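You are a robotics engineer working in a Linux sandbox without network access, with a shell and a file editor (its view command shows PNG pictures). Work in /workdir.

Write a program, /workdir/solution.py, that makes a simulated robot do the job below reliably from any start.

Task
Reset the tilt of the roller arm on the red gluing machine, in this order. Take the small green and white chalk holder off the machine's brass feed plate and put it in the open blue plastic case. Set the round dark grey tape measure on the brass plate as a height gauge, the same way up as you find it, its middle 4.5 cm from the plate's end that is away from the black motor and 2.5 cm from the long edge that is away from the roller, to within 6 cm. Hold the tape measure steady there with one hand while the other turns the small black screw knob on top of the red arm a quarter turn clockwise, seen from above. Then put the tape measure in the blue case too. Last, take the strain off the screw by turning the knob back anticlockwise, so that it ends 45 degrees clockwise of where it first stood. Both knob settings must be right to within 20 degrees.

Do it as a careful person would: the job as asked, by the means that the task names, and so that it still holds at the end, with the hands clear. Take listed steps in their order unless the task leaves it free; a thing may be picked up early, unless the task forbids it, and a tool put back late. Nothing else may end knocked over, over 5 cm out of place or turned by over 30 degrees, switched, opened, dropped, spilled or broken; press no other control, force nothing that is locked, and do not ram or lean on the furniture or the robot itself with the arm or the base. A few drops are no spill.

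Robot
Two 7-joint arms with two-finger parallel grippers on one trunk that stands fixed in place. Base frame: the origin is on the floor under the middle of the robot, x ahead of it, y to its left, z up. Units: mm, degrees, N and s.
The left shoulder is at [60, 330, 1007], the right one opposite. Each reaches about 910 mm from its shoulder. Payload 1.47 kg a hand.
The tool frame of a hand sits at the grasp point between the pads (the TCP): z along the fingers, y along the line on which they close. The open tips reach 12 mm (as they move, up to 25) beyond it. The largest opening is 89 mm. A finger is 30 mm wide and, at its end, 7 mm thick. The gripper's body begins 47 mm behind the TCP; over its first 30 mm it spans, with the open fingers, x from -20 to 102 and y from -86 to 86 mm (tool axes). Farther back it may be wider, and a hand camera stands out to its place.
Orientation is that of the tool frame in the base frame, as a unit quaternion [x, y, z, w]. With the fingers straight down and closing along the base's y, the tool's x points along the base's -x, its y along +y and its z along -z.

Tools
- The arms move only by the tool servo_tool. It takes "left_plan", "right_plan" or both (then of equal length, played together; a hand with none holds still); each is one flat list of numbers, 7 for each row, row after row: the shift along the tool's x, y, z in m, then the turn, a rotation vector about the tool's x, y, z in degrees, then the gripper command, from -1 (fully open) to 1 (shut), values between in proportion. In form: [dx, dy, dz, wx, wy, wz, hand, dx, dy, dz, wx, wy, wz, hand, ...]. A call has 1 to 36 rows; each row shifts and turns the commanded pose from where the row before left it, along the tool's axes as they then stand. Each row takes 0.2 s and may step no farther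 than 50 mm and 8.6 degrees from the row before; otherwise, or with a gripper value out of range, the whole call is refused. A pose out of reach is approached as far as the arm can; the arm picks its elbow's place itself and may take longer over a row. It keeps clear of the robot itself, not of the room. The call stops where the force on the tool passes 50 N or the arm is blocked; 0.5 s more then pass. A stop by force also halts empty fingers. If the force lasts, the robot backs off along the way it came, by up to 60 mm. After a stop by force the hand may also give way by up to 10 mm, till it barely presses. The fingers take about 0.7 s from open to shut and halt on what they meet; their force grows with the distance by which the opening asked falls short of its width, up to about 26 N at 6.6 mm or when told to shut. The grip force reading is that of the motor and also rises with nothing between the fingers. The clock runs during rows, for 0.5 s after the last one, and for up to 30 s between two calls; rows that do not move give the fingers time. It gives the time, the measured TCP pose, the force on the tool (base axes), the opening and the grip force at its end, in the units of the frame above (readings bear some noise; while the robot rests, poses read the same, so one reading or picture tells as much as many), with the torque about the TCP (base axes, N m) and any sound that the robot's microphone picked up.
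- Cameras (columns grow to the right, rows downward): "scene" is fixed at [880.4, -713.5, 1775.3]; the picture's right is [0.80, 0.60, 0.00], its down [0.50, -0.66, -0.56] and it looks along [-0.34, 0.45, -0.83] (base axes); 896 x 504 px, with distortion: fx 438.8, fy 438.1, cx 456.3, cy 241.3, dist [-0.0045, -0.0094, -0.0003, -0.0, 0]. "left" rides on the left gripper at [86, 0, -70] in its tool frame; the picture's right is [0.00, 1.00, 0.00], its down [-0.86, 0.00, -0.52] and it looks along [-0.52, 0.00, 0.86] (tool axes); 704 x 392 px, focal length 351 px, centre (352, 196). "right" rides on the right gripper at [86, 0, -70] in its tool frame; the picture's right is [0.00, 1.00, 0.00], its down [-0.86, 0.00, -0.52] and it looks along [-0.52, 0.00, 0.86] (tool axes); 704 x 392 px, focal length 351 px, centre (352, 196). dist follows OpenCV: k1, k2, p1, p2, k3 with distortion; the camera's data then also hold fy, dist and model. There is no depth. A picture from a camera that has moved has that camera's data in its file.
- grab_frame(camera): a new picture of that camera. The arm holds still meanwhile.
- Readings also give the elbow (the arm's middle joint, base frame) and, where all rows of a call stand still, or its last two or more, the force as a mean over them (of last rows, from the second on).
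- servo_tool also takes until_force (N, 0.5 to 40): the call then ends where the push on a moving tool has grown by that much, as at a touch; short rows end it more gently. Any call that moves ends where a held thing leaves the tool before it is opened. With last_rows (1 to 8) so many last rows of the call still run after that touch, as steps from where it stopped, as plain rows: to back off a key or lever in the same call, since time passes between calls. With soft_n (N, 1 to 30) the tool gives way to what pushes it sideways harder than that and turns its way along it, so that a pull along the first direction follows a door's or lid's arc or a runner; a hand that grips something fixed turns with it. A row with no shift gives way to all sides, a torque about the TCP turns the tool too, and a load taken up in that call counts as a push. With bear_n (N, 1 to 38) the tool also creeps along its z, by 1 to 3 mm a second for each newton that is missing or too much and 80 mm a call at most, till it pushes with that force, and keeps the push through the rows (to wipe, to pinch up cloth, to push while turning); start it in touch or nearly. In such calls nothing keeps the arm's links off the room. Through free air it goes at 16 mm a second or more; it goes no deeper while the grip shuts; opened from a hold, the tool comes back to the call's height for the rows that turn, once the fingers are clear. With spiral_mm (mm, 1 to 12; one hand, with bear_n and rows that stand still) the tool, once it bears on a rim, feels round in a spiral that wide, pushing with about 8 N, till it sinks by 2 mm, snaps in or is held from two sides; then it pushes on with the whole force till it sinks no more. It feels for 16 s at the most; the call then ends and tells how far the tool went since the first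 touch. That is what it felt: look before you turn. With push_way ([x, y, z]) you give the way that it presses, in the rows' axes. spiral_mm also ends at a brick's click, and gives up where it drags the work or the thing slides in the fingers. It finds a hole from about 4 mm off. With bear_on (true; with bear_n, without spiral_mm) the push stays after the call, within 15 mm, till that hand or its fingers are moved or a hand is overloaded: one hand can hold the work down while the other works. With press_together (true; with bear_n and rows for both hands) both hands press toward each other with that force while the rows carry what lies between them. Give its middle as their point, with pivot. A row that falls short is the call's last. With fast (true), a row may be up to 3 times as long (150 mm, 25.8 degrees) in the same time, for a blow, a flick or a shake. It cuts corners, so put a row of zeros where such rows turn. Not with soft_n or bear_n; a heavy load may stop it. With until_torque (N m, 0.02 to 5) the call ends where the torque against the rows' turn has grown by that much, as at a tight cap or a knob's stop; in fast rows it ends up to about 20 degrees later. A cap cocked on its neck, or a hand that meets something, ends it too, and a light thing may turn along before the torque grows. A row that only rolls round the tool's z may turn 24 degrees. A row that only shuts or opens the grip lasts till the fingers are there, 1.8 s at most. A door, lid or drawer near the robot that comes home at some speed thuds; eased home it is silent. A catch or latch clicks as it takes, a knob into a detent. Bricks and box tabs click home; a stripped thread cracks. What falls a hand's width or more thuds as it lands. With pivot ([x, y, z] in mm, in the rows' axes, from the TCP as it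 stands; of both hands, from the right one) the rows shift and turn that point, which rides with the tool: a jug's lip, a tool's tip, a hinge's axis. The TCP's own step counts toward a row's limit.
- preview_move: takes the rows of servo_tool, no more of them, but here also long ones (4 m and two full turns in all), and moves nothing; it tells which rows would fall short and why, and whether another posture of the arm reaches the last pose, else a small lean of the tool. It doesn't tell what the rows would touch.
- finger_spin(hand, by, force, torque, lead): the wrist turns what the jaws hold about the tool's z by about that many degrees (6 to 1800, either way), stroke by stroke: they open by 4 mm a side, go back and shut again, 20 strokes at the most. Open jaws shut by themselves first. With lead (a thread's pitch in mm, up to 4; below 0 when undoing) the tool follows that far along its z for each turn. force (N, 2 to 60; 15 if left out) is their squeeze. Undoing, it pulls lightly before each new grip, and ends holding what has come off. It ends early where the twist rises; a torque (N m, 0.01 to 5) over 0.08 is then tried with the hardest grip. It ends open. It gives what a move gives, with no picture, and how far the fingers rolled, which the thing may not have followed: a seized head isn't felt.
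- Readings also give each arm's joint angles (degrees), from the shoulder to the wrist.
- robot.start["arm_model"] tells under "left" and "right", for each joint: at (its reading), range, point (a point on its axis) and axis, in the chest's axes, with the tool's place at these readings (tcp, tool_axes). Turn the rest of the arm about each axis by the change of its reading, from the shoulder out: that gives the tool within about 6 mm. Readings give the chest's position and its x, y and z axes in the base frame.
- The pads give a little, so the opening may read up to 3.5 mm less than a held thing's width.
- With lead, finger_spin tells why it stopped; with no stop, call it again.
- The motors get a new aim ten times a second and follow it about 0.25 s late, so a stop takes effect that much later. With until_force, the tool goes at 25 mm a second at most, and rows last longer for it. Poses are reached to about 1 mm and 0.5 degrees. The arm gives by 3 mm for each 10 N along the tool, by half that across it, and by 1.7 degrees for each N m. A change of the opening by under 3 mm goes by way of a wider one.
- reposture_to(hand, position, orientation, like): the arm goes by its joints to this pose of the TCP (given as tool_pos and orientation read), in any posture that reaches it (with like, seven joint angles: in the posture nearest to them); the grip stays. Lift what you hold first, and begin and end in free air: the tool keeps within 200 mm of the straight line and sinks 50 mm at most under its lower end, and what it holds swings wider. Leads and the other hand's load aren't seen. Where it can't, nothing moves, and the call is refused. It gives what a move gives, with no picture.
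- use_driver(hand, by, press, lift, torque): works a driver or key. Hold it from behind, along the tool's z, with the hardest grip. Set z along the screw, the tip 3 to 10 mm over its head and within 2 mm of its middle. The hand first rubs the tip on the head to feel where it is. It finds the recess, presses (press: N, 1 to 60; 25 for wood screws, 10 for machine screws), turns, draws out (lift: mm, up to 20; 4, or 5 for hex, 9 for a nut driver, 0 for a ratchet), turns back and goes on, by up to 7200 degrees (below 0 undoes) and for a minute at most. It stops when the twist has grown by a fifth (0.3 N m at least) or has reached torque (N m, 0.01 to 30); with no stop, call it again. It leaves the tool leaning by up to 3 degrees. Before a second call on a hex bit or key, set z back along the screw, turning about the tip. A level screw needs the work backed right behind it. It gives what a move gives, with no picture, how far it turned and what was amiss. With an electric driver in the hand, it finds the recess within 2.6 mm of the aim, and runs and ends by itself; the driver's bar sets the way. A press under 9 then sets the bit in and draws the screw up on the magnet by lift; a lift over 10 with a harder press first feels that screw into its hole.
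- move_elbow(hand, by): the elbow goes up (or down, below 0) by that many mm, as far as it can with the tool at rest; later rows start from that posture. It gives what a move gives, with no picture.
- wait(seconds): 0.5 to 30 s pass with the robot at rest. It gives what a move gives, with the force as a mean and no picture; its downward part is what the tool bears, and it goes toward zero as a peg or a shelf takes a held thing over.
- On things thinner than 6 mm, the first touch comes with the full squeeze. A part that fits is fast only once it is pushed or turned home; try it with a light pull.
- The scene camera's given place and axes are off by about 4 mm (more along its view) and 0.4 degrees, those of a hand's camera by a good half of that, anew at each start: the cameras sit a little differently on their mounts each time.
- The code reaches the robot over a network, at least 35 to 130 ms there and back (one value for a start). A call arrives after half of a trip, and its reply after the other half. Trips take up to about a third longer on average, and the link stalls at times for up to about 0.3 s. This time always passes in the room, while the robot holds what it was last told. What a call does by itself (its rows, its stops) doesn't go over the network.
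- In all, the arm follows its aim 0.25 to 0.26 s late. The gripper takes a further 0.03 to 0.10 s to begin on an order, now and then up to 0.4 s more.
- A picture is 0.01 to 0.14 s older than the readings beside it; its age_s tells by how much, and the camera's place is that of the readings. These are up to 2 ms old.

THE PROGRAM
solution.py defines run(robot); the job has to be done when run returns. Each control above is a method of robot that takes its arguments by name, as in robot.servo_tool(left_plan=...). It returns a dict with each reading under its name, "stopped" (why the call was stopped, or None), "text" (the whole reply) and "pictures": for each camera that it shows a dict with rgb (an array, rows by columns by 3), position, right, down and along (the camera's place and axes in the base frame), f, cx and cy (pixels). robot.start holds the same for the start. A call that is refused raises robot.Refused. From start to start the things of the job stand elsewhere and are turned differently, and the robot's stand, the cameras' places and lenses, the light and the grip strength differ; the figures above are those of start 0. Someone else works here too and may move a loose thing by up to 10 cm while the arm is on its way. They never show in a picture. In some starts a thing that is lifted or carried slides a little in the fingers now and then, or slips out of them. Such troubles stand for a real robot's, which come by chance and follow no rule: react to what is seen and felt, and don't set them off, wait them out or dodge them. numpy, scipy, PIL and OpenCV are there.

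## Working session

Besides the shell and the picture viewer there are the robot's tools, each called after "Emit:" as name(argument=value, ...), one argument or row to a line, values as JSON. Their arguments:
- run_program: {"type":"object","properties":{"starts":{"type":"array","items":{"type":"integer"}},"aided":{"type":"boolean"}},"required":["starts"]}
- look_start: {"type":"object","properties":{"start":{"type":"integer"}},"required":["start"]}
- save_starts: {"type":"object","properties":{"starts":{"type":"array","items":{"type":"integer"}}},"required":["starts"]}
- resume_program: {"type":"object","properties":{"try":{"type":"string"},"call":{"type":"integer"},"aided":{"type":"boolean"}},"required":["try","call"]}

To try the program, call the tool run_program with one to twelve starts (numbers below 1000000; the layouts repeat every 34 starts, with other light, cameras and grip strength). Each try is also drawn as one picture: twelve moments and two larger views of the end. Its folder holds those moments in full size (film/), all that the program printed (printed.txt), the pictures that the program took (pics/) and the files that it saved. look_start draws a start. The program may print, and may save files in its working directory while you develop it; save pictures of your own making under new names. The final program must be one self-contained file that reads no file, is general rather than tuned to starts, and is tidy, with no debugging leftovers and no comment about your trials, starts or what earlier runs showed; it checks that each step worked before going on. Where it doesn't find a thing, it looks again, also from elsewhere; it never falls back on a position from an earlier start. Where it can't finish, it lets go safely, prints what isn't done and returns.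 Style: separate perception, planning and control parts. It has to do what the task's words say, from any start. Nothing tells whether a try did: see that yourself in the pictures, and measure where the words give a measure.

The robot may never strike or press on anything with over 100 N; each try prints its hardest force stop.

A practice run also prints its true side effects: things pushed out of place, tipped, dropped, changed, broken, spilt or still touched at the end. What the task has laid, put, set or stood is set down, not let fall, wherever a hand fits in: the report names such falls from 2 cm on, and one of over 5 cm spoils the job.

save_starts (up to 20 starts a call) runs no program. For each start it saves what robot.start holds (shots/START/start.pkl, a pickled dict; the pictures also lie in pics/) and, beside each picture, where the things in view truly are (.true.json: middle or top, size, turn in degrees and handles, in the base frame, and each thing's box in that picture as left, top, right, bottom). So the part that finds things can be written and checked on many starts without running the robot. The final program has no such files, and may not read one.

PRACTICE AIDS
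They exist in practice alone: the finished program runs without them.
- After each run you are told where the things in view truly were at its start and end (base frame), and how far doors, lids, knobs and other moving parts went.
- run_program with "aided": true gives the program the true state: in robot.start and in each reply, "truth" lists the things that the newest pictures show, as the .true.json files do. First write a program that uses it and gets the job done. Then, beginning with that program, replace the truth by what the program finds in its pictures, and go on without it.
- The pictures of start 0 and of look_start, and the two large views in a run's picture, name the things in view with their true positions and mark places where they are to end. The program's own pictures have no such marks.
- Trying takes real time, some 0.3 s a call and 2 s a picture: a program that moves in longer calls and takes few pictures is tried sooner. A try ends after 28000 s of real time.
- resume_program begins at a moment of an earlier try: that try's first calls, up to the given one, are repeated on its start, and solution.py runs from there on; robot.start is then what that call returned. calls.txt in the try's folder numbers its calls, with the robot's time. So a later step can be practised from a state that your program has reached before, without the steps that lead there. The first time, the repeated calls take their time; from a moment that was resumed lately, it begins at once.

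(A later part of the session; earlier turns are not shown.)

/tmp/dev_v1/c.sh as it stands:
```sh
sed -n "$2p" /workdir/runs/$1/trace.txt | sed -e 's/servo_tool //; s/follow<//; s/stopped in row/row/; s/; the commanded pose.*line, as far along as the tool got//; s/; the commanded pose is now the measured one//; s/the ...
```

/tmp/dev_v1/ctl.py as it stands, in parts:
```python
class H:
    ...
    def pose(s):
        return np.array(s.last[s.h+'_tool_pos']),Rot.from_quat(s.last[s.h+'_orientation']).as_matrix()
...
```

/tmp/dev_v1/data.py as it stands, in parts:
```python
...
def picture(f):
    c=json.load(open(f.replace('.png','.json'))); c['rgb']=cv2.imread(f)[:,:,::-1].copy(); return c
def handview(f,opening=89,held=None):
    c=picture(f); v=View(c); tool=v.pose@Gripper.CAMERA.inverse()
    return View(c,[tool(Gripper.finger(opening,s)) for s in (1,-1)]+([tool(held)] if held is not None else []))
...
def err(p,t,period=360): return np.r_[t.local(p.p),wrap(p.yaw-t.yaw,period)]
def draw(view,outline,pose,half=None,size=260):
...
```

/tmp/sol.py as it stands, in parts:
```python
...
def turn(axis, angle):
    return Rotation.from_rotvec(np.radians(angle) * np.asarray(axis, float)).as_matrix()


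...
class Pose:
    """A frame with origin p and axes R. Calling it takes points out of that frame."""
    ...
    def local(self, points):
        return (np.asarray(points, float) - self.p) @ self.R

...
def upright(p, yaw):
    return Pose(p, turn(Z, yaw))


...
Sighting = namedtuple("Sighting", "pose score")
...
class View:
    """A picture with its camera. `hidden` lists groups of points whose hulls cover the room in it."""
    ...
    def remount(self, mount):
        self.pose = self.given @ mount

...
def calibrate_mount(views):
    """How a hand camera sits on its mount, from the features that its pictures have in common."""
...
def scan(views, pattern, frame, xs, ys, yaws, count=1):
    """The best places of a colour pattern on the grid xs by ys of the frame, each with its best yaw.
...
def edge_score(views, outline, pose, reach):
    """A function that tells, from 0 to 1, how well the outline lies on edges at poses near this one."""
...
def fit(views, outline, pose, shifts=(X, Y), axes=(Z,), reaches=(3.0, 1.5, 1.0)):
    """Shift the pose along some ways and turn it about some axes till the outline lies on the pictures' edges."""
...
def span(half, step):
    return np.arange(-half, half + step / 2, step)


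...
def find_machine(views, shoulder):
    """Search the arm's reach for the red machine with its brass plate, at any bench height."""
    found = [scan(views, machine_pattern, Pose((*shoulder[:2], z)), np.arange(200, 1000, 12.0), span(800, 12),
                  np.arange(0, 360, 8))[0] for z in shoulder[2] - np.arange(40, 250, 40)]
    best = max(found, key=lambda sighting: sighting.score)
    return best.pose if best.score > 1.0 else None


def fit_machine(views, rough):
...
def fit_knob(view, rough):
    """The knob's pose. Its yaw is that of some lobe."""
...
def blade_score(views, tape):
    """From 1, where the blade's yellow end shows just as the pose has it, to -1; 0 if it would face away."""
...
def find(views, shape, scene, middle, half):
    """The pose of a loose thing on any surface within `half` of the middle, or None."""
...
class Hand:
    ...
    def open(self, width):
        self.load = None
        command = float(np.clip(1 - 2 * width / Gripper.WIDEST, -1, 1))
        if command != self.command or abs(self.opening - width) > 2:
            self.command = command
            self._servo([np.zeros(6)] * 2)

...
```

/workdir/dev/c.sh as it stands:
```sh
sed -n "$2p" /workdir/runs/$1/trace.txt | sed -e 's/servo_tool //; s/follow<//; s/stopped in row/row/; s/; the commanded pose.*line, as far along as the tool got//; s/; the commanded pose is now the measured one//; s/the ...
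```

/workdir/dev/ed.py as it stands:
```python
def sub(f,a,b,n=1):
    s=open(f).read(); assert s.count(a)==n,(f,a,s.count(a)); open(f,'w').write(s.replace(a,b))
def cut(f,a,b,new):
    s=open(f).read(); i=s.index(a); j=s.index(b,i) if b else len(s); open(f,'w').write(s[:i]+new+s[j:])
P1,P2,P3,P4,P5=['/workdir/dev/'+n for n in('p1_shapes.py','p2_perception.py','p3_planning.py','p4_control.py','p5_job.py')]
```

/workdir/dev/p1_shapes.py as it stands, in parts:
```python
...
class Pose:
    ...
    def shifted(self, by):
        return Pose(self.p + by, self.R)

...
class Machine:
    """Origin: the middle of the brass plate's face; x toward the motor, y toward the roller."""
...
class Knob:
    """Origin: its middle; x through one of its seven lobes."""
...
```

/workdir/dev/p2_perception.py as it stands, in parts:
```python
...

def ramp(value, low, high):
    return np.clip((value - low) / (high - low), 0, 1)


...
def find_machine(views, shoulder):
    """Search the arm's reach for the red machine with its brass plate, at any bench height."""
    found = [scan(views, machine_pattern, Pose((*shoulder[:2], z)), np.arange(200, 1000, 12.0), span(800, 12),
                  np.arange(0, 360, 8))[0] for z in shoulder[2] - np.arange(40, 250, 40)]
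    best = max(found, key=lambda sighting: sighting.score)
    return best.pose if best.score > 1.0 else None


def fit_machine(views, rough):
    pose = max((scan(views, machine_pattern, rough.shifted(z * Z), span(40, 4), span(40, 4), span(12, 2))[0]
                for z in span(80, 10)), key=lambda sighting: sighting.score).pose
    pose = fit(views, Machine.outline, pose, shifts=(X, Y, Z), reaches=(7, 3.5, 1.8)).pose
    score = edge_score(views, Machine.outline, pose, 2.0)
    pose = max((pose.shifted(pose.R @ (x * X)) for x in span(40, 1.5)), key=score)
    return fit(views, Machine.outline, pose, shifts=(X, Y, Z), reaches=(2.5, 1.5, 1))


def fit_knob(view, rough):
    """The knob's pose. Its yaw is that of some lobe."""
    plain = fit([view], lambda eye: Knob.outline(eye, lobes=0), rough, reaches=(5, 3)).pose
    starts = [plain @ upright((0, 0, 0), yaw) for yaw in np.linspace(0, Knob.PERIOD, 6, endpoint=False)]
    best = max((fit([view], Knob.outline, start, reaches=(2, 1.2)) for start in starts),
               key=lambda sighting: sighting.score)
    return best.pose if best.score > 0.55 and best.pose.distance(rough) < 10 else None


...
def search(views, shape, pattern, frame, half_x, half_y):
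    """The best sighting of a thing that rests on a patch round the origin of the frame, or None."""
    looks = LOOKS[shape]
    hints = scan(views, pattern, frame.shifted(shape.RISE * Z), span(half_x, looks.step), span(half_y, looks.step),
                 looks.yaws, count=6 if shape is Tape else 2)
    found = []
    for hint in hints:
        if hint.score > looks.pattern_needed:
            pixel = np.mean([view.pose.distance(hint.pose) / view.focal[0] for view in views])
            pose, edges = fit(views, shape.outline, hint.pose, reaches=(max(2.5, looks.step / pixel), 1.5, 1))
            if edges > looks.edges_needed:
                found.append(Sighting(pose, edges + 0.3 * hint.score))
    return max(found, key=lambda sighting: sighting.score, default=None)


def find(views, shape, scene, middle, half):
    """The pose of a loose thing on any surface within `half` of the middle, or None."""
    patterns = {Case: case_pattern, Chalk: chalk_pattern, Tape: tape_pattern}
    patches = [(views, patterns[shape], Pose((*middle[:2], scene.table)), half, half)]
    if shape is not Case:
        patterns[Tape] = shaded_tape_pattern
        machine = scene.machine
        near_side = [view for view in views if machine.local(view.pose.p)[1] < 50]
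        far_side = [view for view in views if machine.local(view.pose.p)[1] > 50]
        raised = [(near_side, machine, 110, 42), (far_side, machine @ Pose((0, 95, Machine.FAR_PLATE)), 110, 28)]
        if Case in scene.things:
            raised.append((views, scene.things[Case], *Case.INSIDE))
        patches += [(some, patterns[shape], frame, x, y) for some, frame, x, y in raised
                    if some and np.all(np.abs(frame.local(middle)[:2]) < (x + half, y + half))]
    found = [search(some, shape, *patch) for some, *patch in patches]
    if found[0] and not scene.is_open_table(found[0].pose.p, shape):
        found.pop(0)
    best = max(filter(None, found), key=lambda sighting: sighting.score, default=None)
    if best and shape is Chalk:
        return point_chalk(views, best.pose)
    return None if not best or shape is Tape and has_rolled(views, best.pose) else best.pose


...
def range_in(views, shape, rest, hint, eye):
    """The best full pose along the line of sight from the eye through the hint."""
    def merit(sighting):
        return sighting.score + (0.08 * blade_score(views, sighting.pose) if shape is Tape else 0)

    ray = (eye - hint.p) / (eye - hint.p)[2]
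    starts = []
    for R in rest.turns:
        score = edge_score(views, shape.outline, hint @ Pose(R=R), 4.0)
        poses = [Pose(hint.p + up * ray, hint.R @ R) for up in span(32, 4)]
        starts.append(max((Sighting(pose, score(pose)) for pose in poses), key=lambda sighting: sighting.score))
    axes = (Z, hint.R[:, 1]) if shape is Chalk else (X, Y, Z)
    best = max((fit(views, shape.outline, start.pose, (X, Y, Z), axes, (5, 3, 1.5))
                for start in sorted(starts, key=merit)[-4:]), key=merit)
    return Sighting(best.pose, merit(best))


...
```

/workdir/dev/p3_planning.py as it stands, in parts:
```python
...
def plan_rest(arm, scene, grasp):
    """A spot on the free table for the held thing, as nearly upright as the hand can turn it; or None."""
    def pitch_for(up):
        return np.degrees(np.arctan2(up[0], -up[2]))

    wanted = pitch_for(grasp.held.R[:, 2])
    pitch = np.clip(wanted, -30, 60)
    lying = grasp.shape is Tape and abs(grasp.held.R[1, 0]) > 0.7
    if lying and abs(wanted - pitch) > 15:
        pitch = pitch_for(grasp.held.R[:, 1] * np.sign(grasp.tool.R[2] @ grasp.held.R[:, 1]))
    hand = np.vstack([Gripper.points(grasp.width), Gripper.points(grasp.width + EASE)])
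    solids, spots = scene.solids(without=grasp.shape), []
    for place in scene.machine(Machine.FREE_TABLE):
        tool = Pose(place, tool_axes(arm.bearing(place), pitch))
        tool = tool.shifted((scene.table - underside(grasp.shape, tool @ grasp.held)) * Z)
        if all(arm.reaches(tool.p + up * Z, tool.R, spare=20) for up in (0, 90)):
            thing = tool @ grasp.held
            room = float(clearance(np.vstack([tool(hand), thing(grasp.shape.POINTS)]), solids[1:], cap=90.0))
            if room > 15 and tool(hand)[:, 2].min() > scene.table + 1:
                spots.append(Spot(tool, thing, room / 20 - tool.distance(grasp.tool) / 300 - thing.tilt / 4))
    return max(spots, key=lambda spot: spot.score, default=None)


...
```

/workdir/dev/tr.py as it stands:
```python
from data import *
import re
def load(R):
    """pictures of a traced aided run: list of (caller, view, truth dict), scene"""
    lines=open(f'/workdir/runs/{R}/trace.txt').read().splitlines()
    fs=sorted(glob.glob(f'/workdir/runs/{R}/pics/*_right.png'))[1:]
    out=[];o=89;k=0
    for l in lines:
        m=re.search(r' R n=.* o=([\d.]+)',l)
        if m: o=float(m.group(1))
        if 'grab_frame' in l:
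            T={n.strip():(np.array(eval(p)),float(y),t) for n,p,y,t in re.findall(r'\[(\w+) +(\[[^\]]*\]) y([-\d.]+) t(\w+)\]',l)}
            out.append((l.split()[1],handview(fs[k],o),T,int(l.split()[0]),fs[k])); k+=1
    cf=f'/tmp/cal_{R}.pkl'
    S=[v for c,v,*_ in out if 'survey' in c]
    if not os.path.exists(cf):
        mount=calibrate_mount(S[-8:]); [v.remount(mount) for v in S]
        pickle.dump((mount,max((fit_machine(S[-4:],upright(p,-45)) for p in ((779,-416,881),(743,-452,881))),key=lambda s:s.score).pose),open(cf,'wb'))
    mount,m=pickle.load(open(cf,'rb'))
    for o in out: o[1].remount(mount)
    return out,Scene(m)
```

```bash
cd /workdir; cat runs/017_start2/notes.txt; sh dev/c.sh 017_start2 1,20 200; echo ...; sh dev/c.sh 017_start2 100,209 220 | grep -v "open<\|settle"
```

```text
64 find Case [508.8  20.5 724.8] y-179 t0 
64 find Tape [ 428.6 -232.5  754.3] y48 t0 
64 find Chalk [ 792.4 -461.5  887.3] y-55 t0 
68 find Chalk [ 792.7 -461.1  887.3] y-55 t0 
71 confirm Chalk [ 793.  -462.2  887.3] y-54 t0 score 0.87 d 1.1 a 0.6
75 confirm Chalk [ 792.6 -461.7  887.3] y-54 t0 score 0.82 d 0.6 a 0.1
79 confirm Case [509.3  22.4 724.8] y-179 t0 score 0.95 d 2.0 a 0.0
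82 confirm Case [509.8  22.1 724.8] y-179 t0 score 0.95 d 0.6 a 0.0
90 find Chalk [512.2  46.7 730.3] y32 t0 
90 confirm Case [509.7  21.7 724.8] y-179 t0 score 0.98 d 0.8 a 0.0
92 find Tape [ 430.7 -231.3  754.3] y48 t0 
95 confirm Tape [ 430.  -230.   754.3] y48 t0 score 0.72 d 1.5 a 0.6
99 confirm Tape [ 431.7 -228.7  754.3] y48 t0 score 0.63 d 2.2 a 0.1
110 find Tape NONE 
112 find Tape NONE 
112 find_fallen Tape NONE 
114 find Tape NONE 
114 find_fallen Tape NONE 
120 find Tape NONE 
120 find_fallen Tape [ 871.8 -647.6  939.7] y-83 t130 
122 find Tape NONE 
124 find Tape NONE 
124 find_fallen Tape NONE 
126 find Tape NONE 
126 find_fallen Tape NONE 
132 find Tape NONE 
132 find_fallen Tape [ 983.7 -594.2  798.5] y49 t154 
135 find Tape NONE 
137 find Tape NONE 
137 find_fallen Tape [1017.5 -737.7  775. ] y-118 t35 
139 find Tape NONE 
141 find Tape NONE 
141 find_fallen Tape NONE 
143 find Tape NONE 
143 find_fallen Tape NONE 
149 find Tape NONE 
151 find Tape NONE 
151 find_fallen Tape NONE 
153 find Tape NONE 
153 find_fallen Tape NONE 
159 find Tape NONE 
161 find Tape NONE 
161 find_fallen Tape NONE 
163 find Tape NONE 
163 find_fallen Tape NONE 
169 find Tape NONE 
171 find Tape NONE 
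171 find_fallen Tape NONE 
173 find Tape NONE 
173 find_fallen Tape NONE 
179 find Tape NONE 
181 find Tape NONE 
181 find_fallen Tape NONE 
183 find Tape NONE 
183 find_fallen Tape NONE 
189 find Tape NONE 
191 find Tape NONE 
191 find_fallen Tape NONE 
193 find Tape NONE 
193 find_fallen Tape NONE 
199 find Tape NONE 
201 find Tape NONE 
201 find_fallen Tape NONE 
203 find Tape NONE 
203 find_fallen Tape NONE 
1 swing<survey reposture_to | t=3.4 p=[370.7, 548.1, 1196.7] F=[0, 0.1, 0.8] o=89 J=[-19, -32, -11, 114, -8, 77, 7]
2 swing<survey reposture_to | t=7.1 p=[438.9, -363.2, 1197.4] F=[-0.2, 0.4, -0.2] o=88.5 J=[-4, -31, -1, 114, -1, 77, 1]
3 travel<look_from<sweep<survey R n=8 d=[207. 61.6 86.4] g=-1.00 | t=9.5 p=[651.9, -456.5, 1226.5] F=[-0.1, 1.1, 0.4] o=88.5 J=[-6, -4, -5, 98, 0, 43, 0]
4 look<look_from<sweep<survey [chalk [795, -464, 887] y-54 t0] [blue [509, 21, 724] y-179] [tape [429, -231, 753] y48 t1]
5 travel<look_from<sweep<survey R n=11 d=[-141.8 -256.5 -121.3] g=-1.00 | t=12.6 p=[456.2, -197.6, 1236.3] F=[0.5, -0.7, 0.7] o=88.5 J=[7, -25, 8, 104, 4, 77, -3]
6 look<look_from<sweep<survey [chalk [795, -464, 887] y-54 t0] [blue [509, 21, 724] y-179] [tape [429, -231, 753] y48 t1]
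7 travel<look_from<sweep<survey R n=7 d=[ 97.9 -164.9 63.3] g=-1.00 | t=14.7 p=[488.6, -0.3, 1230.4] F=[-1, 0.4, 0.3] o=88.5 J=[16, -12, 19, 101, 7, 55, -5]
8 look<look_from<sweep<survey [chalk [795, -464, 887] y-54 t0] [blue [509, 21, 724] y-179] [tape [429, -231, 753] y48 t1]
9 travel<look_from<survey R n=16 d=[ 78.8 462.6 145.4] g=-1.00 | t=20.1 p=[751.6, -421.4, 1127] F=[0.4, -0.2, -0.3] o=88.5 J=[-5, 22, -3, 73, 2, 55, 5]
10 look<look_from<survey [chalk [795, -464, 887] y-54 t0] [blue [509, 21, 724] y-179] [tape [429, -231, 753] y48 t1]
11 travel<look_from<survey R n=10 d=[-31. 30.2 -14.2] g=-1.00 | t=23.1 p=[724.5, -461.2, 1122.6] F=[0, 0.1, -0.9] o=88.5 J=[-27, 21, 11, 76, 24, 59, -76]
12 look<look_from<survey [chalk [795, -464, 887] y-54 t0] [blue [509, 21, 724] y-179] [tape [429, -231, 753] y48 t1]
13 travel<look_from<survey R n=8 d=[ -67.9 -116.8 -59.1] g=-1.00 | t=25.6 p=[590, -406.3, 1079.9] F=[0.8, -0.7, 0.2] o=88.5 J=[-19, -14, 16, 132, 112, 6, -126]
14 look<look_from<survey [chalk [795, -464, 887] y-54 t0] [blue [509, 21, 724] y-179] [tape [429, -231, 753] y48 t1]
15 travel<look_from<survey R n=14 d=[ 114.5 -124. 74.8] g=-1.00 | t=29.3 p=[767.7, -330.6, 1120.7] F=[-0.8, 1.1, -0.4] o=88.5 J=[-143, -55, 108, 45, 23, 78, 51]
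16 look<look_from<survey [chalk [795, -464, 887] y-54 t0] [blue [509, 21, 724] y-179] [tape [429, -231, 753] y48 t1]
17 swing<survey reposture_to | t=38.4 p=[371.3, 548, 1197] F=[0.1, -0.3, -0.1] o=89 J=[-18, -32, -11, 114, -8, 77, 7]
18 swing<survey reposture_to | t=41.9 p=[438.5, -363.1, 1197] F=[0.8, 0, 0] o=88.5 J=[-5, -31, 0, 114, 0, 77, 0]
19 travel<look_from<sweep<survey R n=8 d=[207.6 61.1 86.5] g=-1.00 | t=44.9 p=[651.2, -455.3, 1227.9] F=[-0.1, 0.5, -0.4] o=88.5 J=[-8, -4, -4, 98, -1, 43, 0]
20 look<look_from<sweep<survey [chalk [795, -464, 887] y-54 t0] [blue [509, 21, 724] y-179] [tape [429, -231, 753] y48 t1]
...
100 shut<grip<fetch_tape<set_gauge R n=3 d=[0. 0. 0.] g=1.00 | t=220.4 p=[427.5, -231.1, 769.1] F=[1.1, -0.6, 0.8] o=32.2
101 lift<set_gauge R n=9 d=[ 13.9 -0.3 -78.8] g=1.00 | t=222.9 p=[427.4, -230.8, 848.5] F=[0.7, -0.2, -3] o=32.2
102 travel<carry<set_gauge R n=21 d=[327.9 77.2 -74.3] g=1.00 | t=228.2 p=[735.9, -393.3, 969.5] F=[1.3, -0.9, -2.7] o=32.2 J=[14, 40, -27, 66, 11, 70, 37]
103 feel<set_down<set_gauge R n=7 d=[-5.1 -0.1 26.9] g=1.00 uf=3 | t=230.2 p=[737.1, -393, 943.4] F=[0.2, -0.4, -2.6] o=32.2
104 feel<set_down<set_gauge R n=15 d=[-5.9 0.9 28.7] g=1.00 uf=3 | t=232.9 p=[736.4, -392.7, 930.1] F=[-0.7, -0.1, -2.5] o=32.2 STOP row 10 TOUCH
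105 has_load<feel<set_down<set_gauge wait | t=234 p=[736.6, -392.9, 930.2] F=[-0.8, 0.5, -2.1] o=32.2 Lo=89 LF=[0, -0.1, 0]
107 set_down<set_gauge R n=7 d=[ 13.3 -0.2 -73.8] g=0.06 | t=237.3 p=[735, -393.8, 1004.9] F=[-0.8, 0.1, 0.1] o=41.4
108 travel<LOC R n=7 d=[-27.2 38.6 -83.5] g=0.06 | t=239.3 p=[666.9, -407.3, 1072.2] F=[-0.1, -0.1, -1.1] o=41.4 J=[10, 5, -21, 105, 16, 42, -12]
110 look<LOC<set_gauge [chalk [515, 49, 729] y31 t0] [blue [509, 21, 724] y-179] [tape [737, -393, 915] y-47 t1]
111 travel<LOC R n=5 d=[ 59.2 -66.5 0.1] g=-1.00 | t=244 p=[731.9, -347, 1092.4] F=[0, 0.5, -0.3] o=88.9 J=[14, 40, -21, 44, -2, 87, 3]
112 look<LOC<set_gauge [chalk [515, 49, 729] y31 t0] [blue [509, 21, 724] y-179] [tape [737, -393, 915] y-47 t1]
113 travel<LOC R n=7 d=[-86.3 108.8 -18.4] g=-1.00 | t=260.9 p=[627.5, -445.7, 1075.3] F=[-0.8, 0.3, -1.1] o=88.9 J=[7, -4, -23, 119, 42, 34, -33]
114 look<LOC<set_gauge [chalk [515, 49, 729] y31 t0] [blue [509, 21, 724] y-179] [tape [737, -393, 915] y-47 t1]
115 travel<look_from<look_round<overviews R n=5 d=[ 46.9 3.8 -118.5] g=-1.00 | t=283 p=[592.3, -478.2, 1193.5] F=[0.3, 0.6, 0] o=88.9 J=[2, -5, -20, 96, 9, 62, -7]
116 look<look_from<look_round<overviews<locate [chalk [515, 49, 729] y31 t0] [blue [509, 21, 724] y-179] [tape [737, -393, 915] y-47 t1]
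117 travel<look_from<look_round<overviews R n=6 d=[ -21.9 -176.3 -5.3] g=-1.00 | t=285 p=[590.2, -301.2, 1193.5] F=[-0.2, 0.3, 0.5] o=88.9 J=[10, -10, -3, 102, -11, 60, 8]
118 look<look_from<look_round<overviews<locate [chalk [515, 49, 729] y31 t0] [blue [509, 21, 724] y-179] [tape [737, -393, 915] y-47 t1]
119 travel<look_from<look_round<overviews R n=5 d=[131.4 0.4 67.3] g=-1.00 | t=286.9 p=[738.4, -299.7, 1196.7] F=[-0.1, 0, -0.6] o=88.9 J=[7, 28, -4, 51, -5, 76, 3]
120 look<look_from<look_round<overviews<locate [chalk [515, 49, 729] y31 t0] [blue [509, 21, 724] y-179] [tape [737, -393, 915] y-47 t1]
121 travel<LOC R n=12 d=[ 34.5 323.2 141.1] g=-1.00 | t=313.9 p=[783.4, -636.3, 1094.7] F=[-0.4, 0.5, 0] o=88.9 J=[-22, 42, -5, 51, 16, 52, -7]
122 look<LOC<set_gauge [chalk [515, 49, 729] y31 t0] [blue [509, 21, 724] y-179] [tape [737, -393, 915] y-47 t1]
123 travel<LOC R n=4 d=[ 0.7 -67.5 -3.9] g=-1.00 | t=317.4 p=[806.9, -574.9, 1095.5] F=[-1, -0.1, -0.2] o=88.9 J=[-5, 45, -18, 48, -5, 54, 3]
124 look<LOC<set_gauge [chalk [515, 49, 729] y31 t0] [blue [509, 21, 724] y-179] [tape [737, -393, 915] y-47 t1]
125 travel<LOC R n=6 d=[ -1.8 114.9 -10.6] g=-1.00 | t=334.4 p=[759.1, -678.9, 1105.5] F=[-0.2, 0.8, 0.6] o=88.9 J=[-34, 44, 3, 48, 29, 57, -12]
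126 look<LOC<set_gauge [chalk [515, 49, 729] y31 t0] [blue [509, 21, 724] y-179] [tape [737, -393, 915] y-47 t1]
127 travel<look_from<sweep<overviews R n=9 d=[ -78.6 -204.3 -164.7] g=-1.00 | t=359 p=[651, -459.4, 1223.4] F=[0.3, 0.2, -0.5] o=88.9 J=[-13, -4, 1, 99, 1, 42, -1]
128 look<look_from<sweep<overviews<locate [chalk [515, 49, 729] y31 t0] [blue [509, 21, 724] y-179] [tape [737, -393, 915] y-47 t1]
129 travel<look_from<sweep<overviews R n=11 d=[-139.8 -259. -123.5] g=-1.00 | t=362.1 p=[457.1, -198.5, 1240] F=[-0.1, -0.3, -1.3] o=88.9 J=[1, -25, 12, 103, 7, 78, -5]
130 look<look_from<sweep<overviews<locate [chalk [515, 49, 729] y31 t0] [blue [509, 21, 724] y-179] [tape [737, -393, 915] y-47 t1]
131 travel<look_from<sweep<overviews R n=7 d=[ 96.2 -165.9 66.3] g=-1.00 | t=364.2 p=[481.7, 3.9, 1227.4] F=[0.6, 0.5, -0.2] o=88.9 J=[10, -13, 24, 102, 9, 55, -6]
132 look<look_from<sweep<overviews<locate [chalk [515, 49, 729] y31 t0] [blue [509, 21, 724] y-179] [tape [737, -393, 915] y-47 t1]
133 travel<LOC R n=23 d=[ 80.1 632.4 282.9] g=-1.00 | t=399.2 p=[853.4, -587, 1037] F=[0.6, -0.1, 1.9] o=88.9 J=[-19, 53, -1, 45, 12, 41, -7]
134 travel<LOC R n=1 d=[-7.3 -3. 3.7] g=-1.00 | t=400.2 p=[851.7, -581.2, 1027.1] F=[-0.6, 0.5, 0.6] o=88.9 J=[-18, 51, -1, 50, 12, 38, -7]
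135 look<LOC<set_gauge [chalk [515, 49, 729] y31 t0] [blue [509, 21, 724] y-179] [tape [737, -393, 915] y-47 t1]
136 travel<LOC R n=3 d=[ -2.7 -71.1 5.2] g=-1.00 | t=402.8 p=[872.6, -513.8, 1022] F=[-0.8, -0.1, 0] o=88.9 J=[-3, 53, -16, 48, -3, 39, 5]
137 look<LOC<set_gauge [chalk [515, 49, 729] y31 t0] [blue [509, 21, 724] y-179] [tape [737, -393, 915] y-47 t1]
138 travel<look_from<look_closely<look_closely R n=6 d=[ 6.1 177.4 37.1] g=-1.00 | t=417.2 p=[841.5, -690.7, 1012.6] F=[0, 0.6, -0.6] o=88.9 J=[-26, 56, 1, 48, 12, 27, -9]
139 look<look_from<look_closely<look_closely<locate [chalk [515, 49, 729] y31 t0] [blue [509, 21, 724] y-179] [tape [737, -393, 915] y-47 t1]
140 travel<look_from<look_closely<look_closely R n=3 d=[ 16.6 -77.1 -31. ] g=-1.00 | t=419.9 p=[859.5, -614.9, 1046.8] F=[-0.4, 0, -0.7] o=88.9 J=[-9, 53, -18, 51, -1, 28, 5]
141 look<look_from<look_closely<look_closely<locate [chalk [515, 49, 729] y31 t0] [blue [509, 21, 724] y-179] [tape [737, -393, 915] y-47 t1]
142 travel<look_from<look_closely<look_closely R n=6 d=[-49.7 126.8 65.7] g=-1.00 | t=435.6 p=[829.2, -737, 957.9] F=[-0.2, 0.6, -0.5] o=88.9 J=[-38, 64, 18, 47, 22, 21, -20]
143 look<look_from<look_closely<look_closely<locate [chalk [515, 49, 729] y31 t0] [blue [509, 21, 724] y-179] [tape [737, -393, 915] y-47 t1]
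144 travel<look_from<look_round<overviews R n=4 d=[ 52.4 8.2 -82.7] g=-1.00 | t=455.9 p=[790.5, -751.9, 1049] F=[0.8, -1.1, 0] o=88.9 J=[-32, 52, 2, 46, 11, 36, -6]
145 look<look_from<look_round<overviews<locate [chalk [515, 49, 729] y31 t0] [blue [509, 21, 724] y-179] [tape [737, -393, 915] y-47 t1]
146 travel<look_from<look_round<overviews R n=5 d=[ -23.5 -146.2 -8.2] g=-1.00 | t=457.8 p=[833.1, -607.8, 1047.3] F=[-0.5, -0.1, 0.2] o=88.9 J=[-16, 49, -6, 49, 0, 42, 1]
147 look<look_from<look_round<overviews<locate [chalk [515, 49, 729] y31 t0] [blue [509, 21, 724] y-179] [tape [737, -393, 915] y-47 t1]
148 travel<LOC R n=3 d=[ 6.8 73.8 51.4] g=-1.00 | t=460.1 p=[844.3, -690.8, 1015.9] F=[0.4, 0.8, 0.3] o=88.9 J=[-27, 57, 3, 46, 9, 27, -6]
149 look<LOC<set_gauge [chalk [515, 49, 729] y31 t0] [blue [509, 21, 724] y-179] [tape [737, -393, 915] y-47 t1]
150 travel<LOC R n=3 d=[ 12.4 -76. -31.1] g=-1.00 | t=462.1 p=[858.5, -615, 1046] F=[-0.4, 0, -0.7] o=88.9 J=[-11, 52, -14, 52, -4, 28, 6]
151 look<LOC<set_gauge [chalk [515, 49, 729] y31 t0] [blue [509, 21, 724] y-179] [tape [737, -393, 915] y-47 t1]
152 travel<LOC R n=6 d=[-48.7 126.5 65.3] g=-1.00 | t=476.7 p=[829.7, -735.1, 957.6] F=[0.7, -1, -0.2] o=88.9 J=[-38, 63, 20, 48, 18, 20, -18]
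153 look<LOC<set_gauge [chalk [515, 49, 729] y31 t0] [blue [509, 21, 724] y-179] [tape [737, -393, 915] y-47 t1]
154 travel<look_from<look_round<overviews R n=4 d=[ 53.4 10.1 -82.8] g=-1.00 | t=498.5 p=[788.5, -752.3, 1047.2] F=[-0.7, -0.3, -0.4] o=88.9 J=[-34, 52, 4, 48, 8, 35, -6]
155 look<look_from<look_round<overviews<locate [chalk [515, 49, 729] y31 t0] [blue [509, 21, 724] y-179] [tape [737, -393, 915] y-47 t1]
156 travel<look_from<look_round<overviews R n=5 d=[ -20.6 -147.7 -8.3] g=-1.00 | t=500.3 p=[830.6, -614.9, 1047.9] F=[-0.3, -0.3, 0] o=88.9 J=[-18, 49, -3, 50, -2, 42, 2]
157 look<look_from<look_round<overviews<locate [chalk [515, 49, 729] y31 t0] [blue [509, 21, 724] y-179] [tape [737, -393, 915] y-47 t1]
158 travel<LOC R n=3 d=[ 6.2 66.2 51.7] g=-1.00 | t=502.6 p=[844, -688.9, 1012.1] F=[0.3, -0.7, 0.6] o=88.9 J=[-28, 57, 6, 47, 6, 26, -6]
159 look<LOC<set_gauge [chalk [515, 49, 729] y31 t0] [blue [509, 21, 724] y-179] [tape [737, -393, 915] y-47 t1]
160 travel<LOC R n=3 d=[ 16.1 -74.6 -32.4] g=-1.00 | t=505.3 p=[856.2, -616.6, 1048.1] F=[-0.3, 0.2, 0.3] o=88.9 J=[-12, 51, -12, 52, -7, 29, 7]
161 look<LOC<set_gauge [chalk [515, 49, 729] y31 t0] [blue [509, 21, 724] y-179] [tape [737, -393, 915] y-47 t1]
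162 travel<LOC R n=6 d=[-49.2 124. 68.2] g=-1.00 | t=522.3 p=[832.4, -733.8, 959.6] F=[0, -0.4, 0.1] o=88.9 J=[-39, 64, 22, 48, 15, 20, -16]
163 look<LOC<set_gauge [chalk [515, 49, 729] y31 t0] [blue [509, 21, 724] y-179] [tape [737, -393, 915] y-47 t1]
164 travel<look_from<look_round<overviews R n=4 d=[ 51.6 12.7 -83.2] g=-1.00 | t=543.9 p=[788.2, -755.4, 1045.1] F=[1.1, -0.6, -0.7] o=88.9 J=[-35, 53, 7, 47, 6, 35, -5]
165 look<look_from<look_round<overviews<locate [chalk [515, 49, 729] y31 t0] [blue [509, 21, 724] y-179] [tape [737, -393, 915] y-47 t1]
166 travel<look_from<look_round<overviews R n=5 d=[ -20.4 -150.6 -10. ] g=-1.00 | t=545.9 p=[830.8, -607.9, 1050.2] F=[0, 0, 0.4] o=88.9 J=[-18, 48, -1, 51, -5, 42, 3]
167 look<look_from<look_round<overviews<locate [chalk [515, 49, 729] y31 t0] [blue [509, 21, 724] y-179] [tape [737, -393, 915] y-47 t1]
168 travel<LOC R n=3 d=[ 6.2 72.5 55.4] g=-1.00 | t=548.2 p=[846.3, -692.6, 1013.9] F=[0.2, -0.2, -0.9] o=88.9 J=[-28, 59, 7, 43, 4, 28, -4]
169 look<LOC<set_gauge [chalk [515, 49, 729] y31 t0] [blue [509, 21, 724] y-179] [tape [737, -393, 915] y-47 t1]
170 travel<LOC R n=3 d=[ 12.2 -76.9 -34.2] g=-1.00 | t=550.9 p=[855.8, -616, 1044.5] F=[-1.2, -0.7, -0.2] o=88.9 J=[-13, 51, -10, 53, -9, 28, 8]
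171 look<LOC<set_gauge [chalk [515, 49, 729] y31 t0] [blue [509, 21, 724] y-179] [tape [737, -393, 915] y-47 t1]
172 travel<LOC R n=6 d=[-46.1 124.4 66.2] g=-1.00 | t=567.1 p=[829.7, -734.2, 962.5] F=[-0.4, -0.6, -0.7] o=88.9 J=[-40, 64, 24, 48, 12, 20, -15]
173 look<LOC<set_gauge [chalk [515, 49, 729] y31 t0] [blue [509, 21, 724] y-179] [tape [737, -393, 915] y-47 t1]
174 travel<look_from<look_round<overviews R n=3 d=[ 50.6 11.2 -79.6] g=-1.00 | t=587.1 p=[789.1, -753.9, 1046.2] F=[0.9, -0.5, 0.6] o=88.9 J=[-36, 52, 9, 48, 4, 35, -4]
175 look<look_from<look_round<overviews<locate [chalk [515, 49, 729] y31 t0] [blue [509, 21, 724] y-179] [tape [737, -393, 915] y-47 t1]
176 travel<look_from<look_round<overviews R n=5 d=[ -20.8 -148.9 -9.4] g=-1.00 | t=589.7 p=[834.9, -612.3, 1045.3] F=[0.7, 0.4, -0.7] o=88.9 J=[-20, 51, 1, 46, -6, 44, 4]
177 look<look_from<look_round<overviews<locate [chalk [515, 49, 729] y31 t0] [blue [509, 21, 724] y-179] [tape [737, -393, 915] y-47 t1]
178 travel<LOC R n=3 d=[ 6. 70.2 47.8] g=-1.00 | t=592 p=[843.4, -688.6, 1015.7] F=[-0.2, 0.6, -0.1] o=88.9 J=[-29, 56, 8, 48, 1, 26, -2]
179 look<LOC<set_gauge [chalk [515, 49, 729] y31 t0] [blue [509, 21, 724] y-179] [tape [737, -393, 915] y-47 t1]
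180 travel<LOC R n=3 d=[ 13.6 -74.3 -30.1] g=-1.00 | t=593.9 p=[859.1, -618.1, 1045.4] F=[0.3, -0.7, -0.9] o=88.9 J=[-14, 52, -8, 50, -11, 30, 9]
181 look<LOC<set_gauge [chalk [515, 49, 729] y31 t0] [blue [509, 21, 724] y-179] [tape [737, -393, 915] y-47 t1]
182 travel<LOC R n=6 d=[-49.1 123.9 63.9] g=-1.00 | t=607.3 p=[828.9, -731.3, 960] F=[-0.6, -0.3, 0.2] o=88.9 J=[-41, 63, 26, 50, 10, 19, -14]
183 look<LOC<set_gauge [chalk [515, 49, 729] y31 t0] [blue [509, 21, 724] y-179] [tape [737, -393, 915] y-47 t1]
184 travel<look_from<look_round<overviews R n=4 d=[ 53.8 13.7 -80.1] g=-1.00 | t=626.3 p=[789.3, -754.9, 1047] F=[-0.6, 1.3, 0.2] o=88.9 J=[-36, 53, 10, 47, 2, 35, -3]
185 look<look_from<look_round<overviews<locate [chalk [515, 49, 729] y31 t0] [blue [509, 21, 724] y-179] [tape [737, -393, 915] y-47 t1]
186 travel<look_from<look_round<overviews R n=5 d=[ -22.5 -149.6 -9.1] g=-1.00 | t=628.3 p=[832.6, -606.1, 1045.5] F=[0.3, -0.2, 0.2] o=88.9 J=[-22, 48, 5, 50, -12, 42, 6]
187 look<look_from<look_round<overviews<locate [chalk [515, 49, 729] y31 t0] [blue [509, 21, 724] y-179] [tape [737, -393, 915] y-47 t1]
188 travel<LOC R n=3 d=[ 8.7 74.9 51.3] g=-1.00 | t=630.8 p=[844.1, -694.7, 1016] F=[-0.6, -0.1, 0.2] o=88.9 J=[-31, 59, 13, 44, -4, 28, -1]
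189 look<LOC<set_gauge [chalk [515, 49, 729] y31 t0] [blue [509, 21, 724] y-179] [tape [737, -393, 915] y-47 t1]
190 travel<LOC R n=3 d=[ 11.2 -79.8 -31.8] g=-1.00 | t=633.5 p=[858.7, -615.6, 1045] F=[-0.7, 0.1, 0.1] o=88.9 J=[-16, 51, -4, 52, -16, 29, 12]
191 look<LOC<set_gauge [chalk [515, 49, 729] y31 t0] [blue [509, 21, 724] y-179] [tape [737, -393, 915] y-47 t1]
192 travel<LOC R n=6 d=[-48.1 126. 64.4] g=-1.00 | t=651.2 p=[831.2, -732.8, 962.3] F=[1.1, 1, 0.7] o=88.9 J=[-42, 64, 28, 48, 5, 20, -11]
193 look<LOC<set_gauge [chalk [515, 49, 729] y31 t0] [blue [509, 21, 724] y-179] [tape [737, -393, 915] y-47 t1]
194 travel<look_from<look_round<overviews R n=4 d=[ 50.2 14. -80.8] g=-1.00 | t=669.2 p=[786.7, -755.1, 1046] F=[0.4, 0.5, 0.4] o=88.9 J=[-38, 53, 14, 48, -2, 35, -2]
195 look<look_from<look_round<overviews<locate [chalk [515, 49, 729] y31 t0] [blue [509, 21, 724] y-179] [tape [737, -393, 915] y-47 t1]
196 travel<look_from<look_round<overviews R n=5 d=[ -19.6 -151. -8.2] g=-1.00 | t=671.8 p=[832.2, -613.5, 1045.8] F=[-0.4, -0.2, 0] o=88.9 J=[-22, 50, 6, 49, -12, 43, 6]
197 look<look_from<look_round<overviews<locate [chalk [515, 49, 729] y31 t0] [blue [509, 21, 724] y-179] [tape [737, -393, 915] y-47 t1]
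198 travel<LOC R n=3 d=[ 7.1 67.8 49.9] g=-1.00 | t=673.5 p=[843.7, -689.7, 1016.2] F=[-0.3, 0.1, 0.5] o=88.9 J=[-31, 57, 13, 47, -5, 27, 0]
199 look<LOC<set_gauge [chalk [515, 49, 729] y31 t0] [blue [509, 21, 724] y-179] [tape [737, -393, 915] y-47 t1]
200 travel<LOC R n=3 d=[ 12.6 -75.3 -30.1] g=-1.00 | t=675.6 p=[858, -614, 1044.2] F=[0.6, -0.3, -0.1] o=88.9 J=[-16, 51, -4, 52, -17, 29, 12]
201 look<LOC<set_gauge [chalk [515, 49, 729] y31 t0] [blue [509, 21, 724] y-179] [tape [737, -393, 915] y-47 t1]
202 travel<LOC R n=6 d=[-46.9 127. 65. ] g=-1.00 | t=691.5 p=[830.3, -733.9, 960.9] F=[1.5, -0.2, -0.6] o=88.9 J=[-44, 65, 31, 49, 1, 19, -10]
203 look<LOC<set_gauge [chalk [515, 49, 729] y31 t0] [blue [509, 21, 724] y-179] [tape [737, -393, 915] y-47 t1]
204 travel<look_from<look_round<overviews R n=4 d=[ 51.3 12.1 -81. ] g=-1.00 | t=710.1 p=[789, -756.1, 1043.9] F=[0, 0, -0.1] o=88.9 J=[-39, 54, 17, 46, -6, 36, 0]
205 look<look_from<look_round<overviews<locate [chalk [515, 49, 729] y31 t0] [blue [509, 21, 724] y-179] [tape [737, -393, 915] y-47 t1]
206 travel<look_from<look_round<overviews R n=5 d=[ -20.3 -151. -12. ] g=-1.00 | t=712.2 p=[832.3, -608.8, 1048.5] F=[0.2, -0.6, 0.3] o=88.9 J=[-24, 49, 9, 50, -15, 42, 7]
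207 look<look_from<look_round<overviews<locate [chalk [515, 49, 729] y31 t0] [blue [509, 21, 724] y-179] [tape [737, -393, 915] y-47 t1]
208 travel<clear_hand R n=16 d=[-297.6 -138.1 -355. ] g=-1.00 | t=717 p=[441.8, -363.2, 1195.6] F=[0.7, -0.1, 0.6] o=88.9 J=[-27, -32, 14, 114, 11, 78, -10]
209 travel<clear_hand L n=1 d=[-0.1 0.1 -0. ] g=-1.00 | t=717.9 p=[371.1, 547.9, 1196.8] F=[-0.3, 0.7, -0.1] o=89 J=[-18, -32, -11, 114, -8, 77, 7]
```

```bash
cd /workdir/dev; cat data.py t9.py; ls ../runs/017_start2/pics | head -20
```

```text
import sys,glob,json,pickle,time,os
import numpy as np, cv2
src=''.join(open(f'/workdir/dev/{p}.py').read() for p in ('p1_shapes','p2_perception','p3_planning','p4_control','p5_job') if os.path.exists(f'/workdir/dev/{p}.py'))
open('/tmp/sol.py','w').write(src); sys.path.insert(0,'/tmp')
from sol import *
np.set_printoptions(precision=1,suppress=True,linewidth=170)
RUNS=['009_start22']+['010_start%d'%s for s in (23,12,33,8,20,59)]
def picture(f):
    c=json.load(open(f.replace('.png','.json'))); c['rgb']=cv2.imread(f)[:,:,::-1].copy(); return c
def handview(f,opening=89,held=None):
    c=picture(f); v=View(c); tool=v.pose@Gripper.CAMERA.inverse()
    return View(c,[tool(Gripper.finger(opening,s)) for s in (1,-1)]+([tool(held)] if held is not None else []))
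def survey(r):
    fs=sorted(glob.glob(f'/workdir/runs/{r}/pics/*_right.png'))[1:]; log=json.load(open(f'/workdir/runs/{r}/log.json'))
    return [handview(f) for f in fs],log[-1][4]
def tp(t,yaw=0): return upright(t.get('centre',t.get('top')),t['yaw']+yaw)
def err(p,t,period=360): return np.r_[t.local(p.p),wrap(p.yaw-t.yaw,period)]
def draw(view,outline,pose,half=None,size=260):
    seg=outline(pose.local(view.pose.p))
    if half is None: im=view.raw[:,:,::-1].copy(); M=np.array([[1.,0,0],[0,1,0]])
    else:
        c=view.project(pose.p[None])[0]; s=size/2/(half*view.focal[0]/view.pose.distance(pose)); M=np.array([[s,0,size/2-s*c[0]],[0,s,size/2-s*c[1]]])
        M2=M.copy(); M2[:,2]+=s*.5-.5; im=cv2.warpAffine(view.raw[:,:,::-1],M2,(size,size),flags=cv2.INTER_CUBIC)
    for a in view.project(pose(seg)):
        a=((a@M[:,:2].T+M[:,2]-.5)*16).astype(int); cv2.line(im,tuple(map(int,a[0])),tuple(map(int,a[1])),(255,0,255),1,cv2.LINE_AA,4)
    return im
from data import *
import sys
R=sys.argv[1]
fs=sorted(glob.glob(f'/workdir/runs/{R}/pics/*_right.png'))[1:8]
vs=[handview(f) for f in fs]
sc=View(picture(f'/workdir/runs/{R}/pics/000_scene.png'))
sh=np.array([60,-330,1007.])
t=time.time(); r=find_machine(vs[:3]+[sc],sh); print(r.p,r.yaw,time.time()-t)
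m=calibrate_mount(vs); print(m.p,Rotation.from_matrix(m.R).as_rotvec(degrees=True)*10,time.time()-t)
for v in vs: v.remount(m)
f=fit_machine(vs[3:],r); print(f.pose.p,f.pose.yaw,f.score,time.time()-t)
cv2.imwrite('m0.png',np.vstack([np.hstack([cv2.resize(draw(v,Machine.outline,f.pose),None,fx=.7,fy=.7) for v in vs[k:k+2]]) for k in (3,5)]))
000_left.json
000_left.png
000_right.json
000_right.png
000_scene.json
000_scene.png
005_right.json
005_right.png
008_right.json
008_right.png
010_right.json
010_right.png
013_right.json
013_right.png
015_right.json
015_right.png
018_right.json
018_right.png
020_right.json
020_right.png
```

```bash
cd /workdir/dev; cat > t13.py <<'E'
from data import *
R=sys.argv[1]
fs=sorted(glob.glob(f'/workdir/runs/{R}/pics/*_right.png'))[1:]
sc=View(picture(f'/workdir/runs/{R}/pics/000_scene.png'))
sh=np.array([60,-330,1007.])
for k in range(int(sys.argv[2])):
    vs=[handview(f) for f in fs[7*k:7*k+7]]
    r=find_machine(vs[:3]+[sc],sh); print('rough',r.p,r.yaw)
    m=calibrate_mount(vs); print(m.p,Rotation.from_matrix(m.R).as_rotvec(degrees=True)*10)
    for v in vs: v.remount(m)
    r2=find_machine(vs[3:],sh); print('r2',r2 and (r2.p,r2.yaw))
    f=fit_machine(vs[3:],r2 or r); print(f.pose.p,f.pose.yaw,f.score)
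    f=fit_machine(vs[3:],r); print(' from rough',f.pose.p,f.pose.yaw,f.score)
    if k==0: cv2.imwrite('m0.png',np.vstack([np.hstack([cv2.resize(draw(v,Machine.outline,f.pose),None,fx=.7,fy=.7) for v in vs[k:k+2]]) for k in (3,5)]))
E
python t13.py 017_start2 4
```

```text
rough [ 788. -410.  887.] -48.000000000000036
[ 1.4 -0.1  0.1] [ 0.3 -0.8  1.1]
r2 (array([ 776., -410.,  887.]), -48.000000000000036)
[ 795.9 -404.1  886.8] -52.42067999930507 0.4327542201406451
 from rough [ 797.3 -408.1  884.2] -51.75821897788162 0.43085411917396393
rough [ 788. -410.  887.] -48.000000000000036
[ 0.6 -0.8  1.2] [0.1 0.1 0.5]
r2 (array([ 776., -410.,  887.]), -48.000000000000036)
[ 798.6 -407.5  883.5] -51.7779775229355 0.4326052057951131
 from rough [ 778.9 -416.5  880.5] -45.14449722789819 0.6710134416992966
rough [ 788. -410.  887.] -48.000000000000036
[ 0.7 -2.2  1.4] [-1.4  0.2  0.4]
r2 (array([ 776., -410.,  887.]), -48.000000000000036)
[ 796.  -404.7  883.7] -51.822879424618534 0.42587058417701007
 from rough [ 795.9 -404.6  883.9] -51.826569462487775 0.42561653640680097
rough [ 788. -410.  887.] -48.000000000000036
[ 0.8 -2.6 -0. ] [-1.8  0.1  1.3]
r2 (array([ 776., -410.,  887.]), -48.000000000000036)
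[ 779.1 -416.9  881.8] -45.17259028751307 0.6596290702049682
 from rough [ 799.2 -409.2  887.9] -51.54688348134039 0.42478722637089306
```

View /workdir/dev/m0.png

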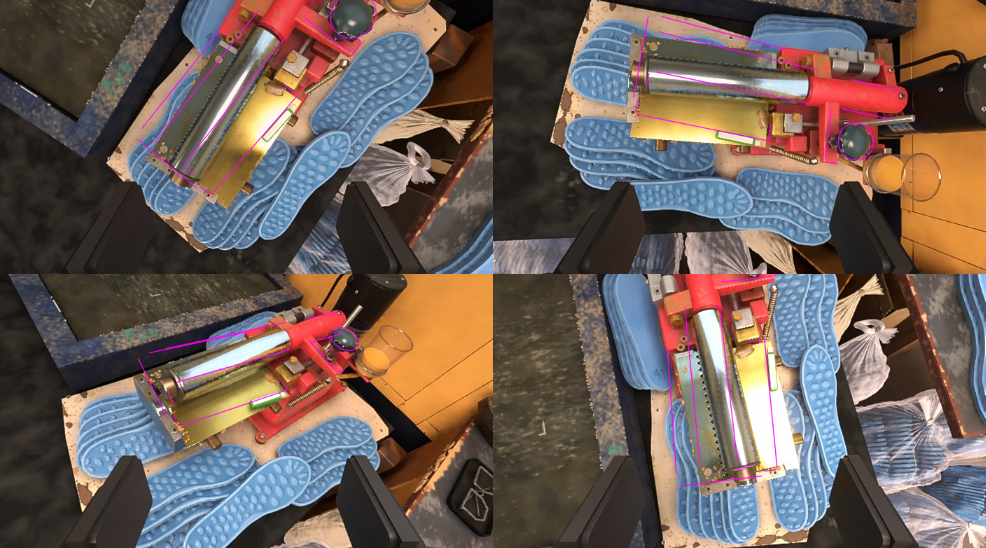

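```bash
cd /workdir/dev; python - <<'E'
from ed import *
cut(P2,'def fit_machine(','def fit_knob(','''def fit_machine(views, rough):
    """Fit the machine's edges, starting from the colour pattern's best place at each of several yaws."""
    def hint(frame, yaws):
        return scan(views, machine_pattern, frame, span(40, 4), span(40, 4), yaws)[0]

    def refined(pose):
        pose = fit(views, Machine.outline, pose, shifts=(X, Y, Z), reaches=(7, 3.5, 1.8)).pose
        score = edge_score(views, Machine.outline, pose, 2.0)
        pose = max((pose.shifted(pose.R @ (x * X)) for x in span(40, 1.5)), key=score)
        return fit(views, Machine.outline, pose, shifts=(X, Y, Z), reaches=(2.5, 1.5, 1))

    middle = best_of(hint(rough.shifted(z * Z), span(12, 2)) for z in span(80, 10)).pose
    return best_of(refined(hint(middle, np.array([yaw])).pose) for yaw in span(9, 3))


''')
sub(P2,'''def ramp(value''','''def best_of(candidates):
    """The candidate with the highest score, or None."""
    return max(filter(None, candidates), key=lambda candidate: candidate.score, default=None)


def ramp(value''')
sub(P2,'''    best = max(found, key=lambda sighting: sighting.score)
    return best.pose if best.score > 1.0''','''    best = best_of(found)
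    return best.pose if best.score > 1.0''')
sub(P2,'''    best = max((fit([view], Knob.outline, start, reaches=(2, 1.2)) for start in starts),
               key=lambda sighting: sighting.score)''','''    best = best_of(fit([view], Knob.outline, start, reaches=(2, 1.2)) for start in starts)''')
sub(P2,'''    return max(found, key=lambda sighting: sighting.score, default=None)''','''    return best_of(found)''')
sub(P2,'''max(filter(None, found), key=lambda sighting: sighting.score, default=None)''','best_of(found)')
sub(P2,'''max((Sighting(pose, score(pose)) for pose in poses), key=lambda sighting: sighting.score)''','best_of(Sighting(pose, score(pose)) for pose in poses)')
sub(P2,'''max(found, key=lambda sighting: sighting.score, default=None)''','best_of(found)')
sub(P3,'max(spots, key=lambda spot: spot.score, default=None)','best_of(spots)',2)
E
cat > t13.py <<'E'
from data import *
sh=np.array([60,-330,1007.])
for R,n in [a.split(':') for a in sys.argv[1:]]:
  fs=sorted(glob.glob(f'/workdir/runs/{R}/pics/*_right.png'))[1:]
  sc=View(picture(f'/workdir/runs/{R}/pics/000_scene.png'))
  for k in range(int(n)):
    vs=[handview(f) for f in fs[7*k:7*k+7]]
    r=find_machine(vs[:3]+[sc],sh)
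    m=calibrate_mount(vs)
    for v in vs: v.remount(m)
    r2=find_machine(vs[3:],sh)
    t=time.time(); f=fit_machine(vs[3:],r2 or r); print(R,'rough',r.p,round(r.yaw),'fit',f.pose.p,round(f.pose.yaw,1),round(f.score,2),round(time.time()-t,1),'mount',m.p)
E
python t13.py 017_start2:4 017_start0:1 015_start1:1 015_start2:1
```

```text
017_start2 rough [ 788. -410.  887.] -48 fit [ 778.4 -416.8  881.1] -45.3 0.66 13.8 mount [ 1.4 -0.1  0.1]
017_start2 rough [ 788. -410.  887.] -48 fit [ 778.9 -416.5  880.6] -45.1 0.67 10.1 mount [ 0.6 -0.8  1.2]
017_start2 rough [ 788. -410.  887.] -48 fit [ 779.4 -416.6  880.1] -45.2 0.67 11.1 mount [ 0.7 -2.2  1.4]
017_start2 rough [ 788. -410.  887.] -48 fit [ 779.1 -416.9  881.8] -45.1 0.66 10.7 mount [ 0.8 -2.6 -0. ]
017_start0 rough [ 788. -410.  887.] -48 fit [ 779.2 -416.2  880.7] -45.2 0.69 11.2 mount [ 0.2  0.  -1. ]
015_start1 rough [ 776. -422.  887.] -40 fit [ 779.  -416.7  879.9] -45.1 0.7 10.4 mount [0.1 2.4 1.5]
015_start2 rough [ 776. -422.  887.] -48 fit [ 779.3 -416.7  879.5] -45.1 0.66 10.8 mount [ 0.5 -1.4  2. ]
```

```bash
cd /workdir/dev; python - <<'E'
from ed import *
s=open('tr.py').read().replace("S[-8:]","S[-7:]"); open('tr.py','w').write(s)
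E
cat > t14.py <<'E'
from tr import *
import sol
for R in sys.argv[1:]:
    out,scene=load(R)
    for c,v,T,n,f in out:
        if 'look_closely' in c and 'tape' in T and T['tape'][2] in ('0','1') and T['tape'][0][2]>900:
            tp_=upright(T['tape'][0],T['tape'][1])
            if np.linalg.norm(v.pose.p-tp_.p)>330 or v.pose.local(tp_.p)[2]<100: continue
            hr=sol.has_rolled; sol.has_rolled=lambda *a:False
            p=find([v],Tape,scene,tp_.p,160); sol.has_rolled=hr
            sc=[(round(blade_score([v], p @ Pose(R=turn(Z, yaw) @ turn(Y, -roll))),2),yaw,roll) for yaw in (0,180) for roll in range(75,170,12)] if p else [0]
            print(R,n,p and err(p,tp_),max(sc))
            if n>150 and 'start2' in R: break
E
python t14.py 017_start0 017_start2
```

```text
017_start0 144 [-0.1  0.4 -0.7 -0.1] (1, 180, 75)
017_start0 146 None 0
017_start0 148 [ 0.   0.4 -0.7  0. ] (1, 180, 75)
017_start0 150 None 0
017_start0 171 [ 0.6  0.4 -0.7 -0.2] (0, 180, 159)
017_start0 173 None 0
017_start0 175 [ 0.6 -0.  -0.7  0. ] (0, 180, 159)
017_start0 177 None 0
017_start0 195 [ 0.4  0.4 -0.7  0.3] (0, 180, 159)
017_start0 253 [ 0.7  0.5 -0.7  0.1] (0, 180, 159)
017_start2 110 [1.9 0.9 0.3 0. ] (1, 180, 75)
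017_start2 112 None 0
017_start2 114 None 0
017_start2 135 None 0
017_start2 137 None 0
```

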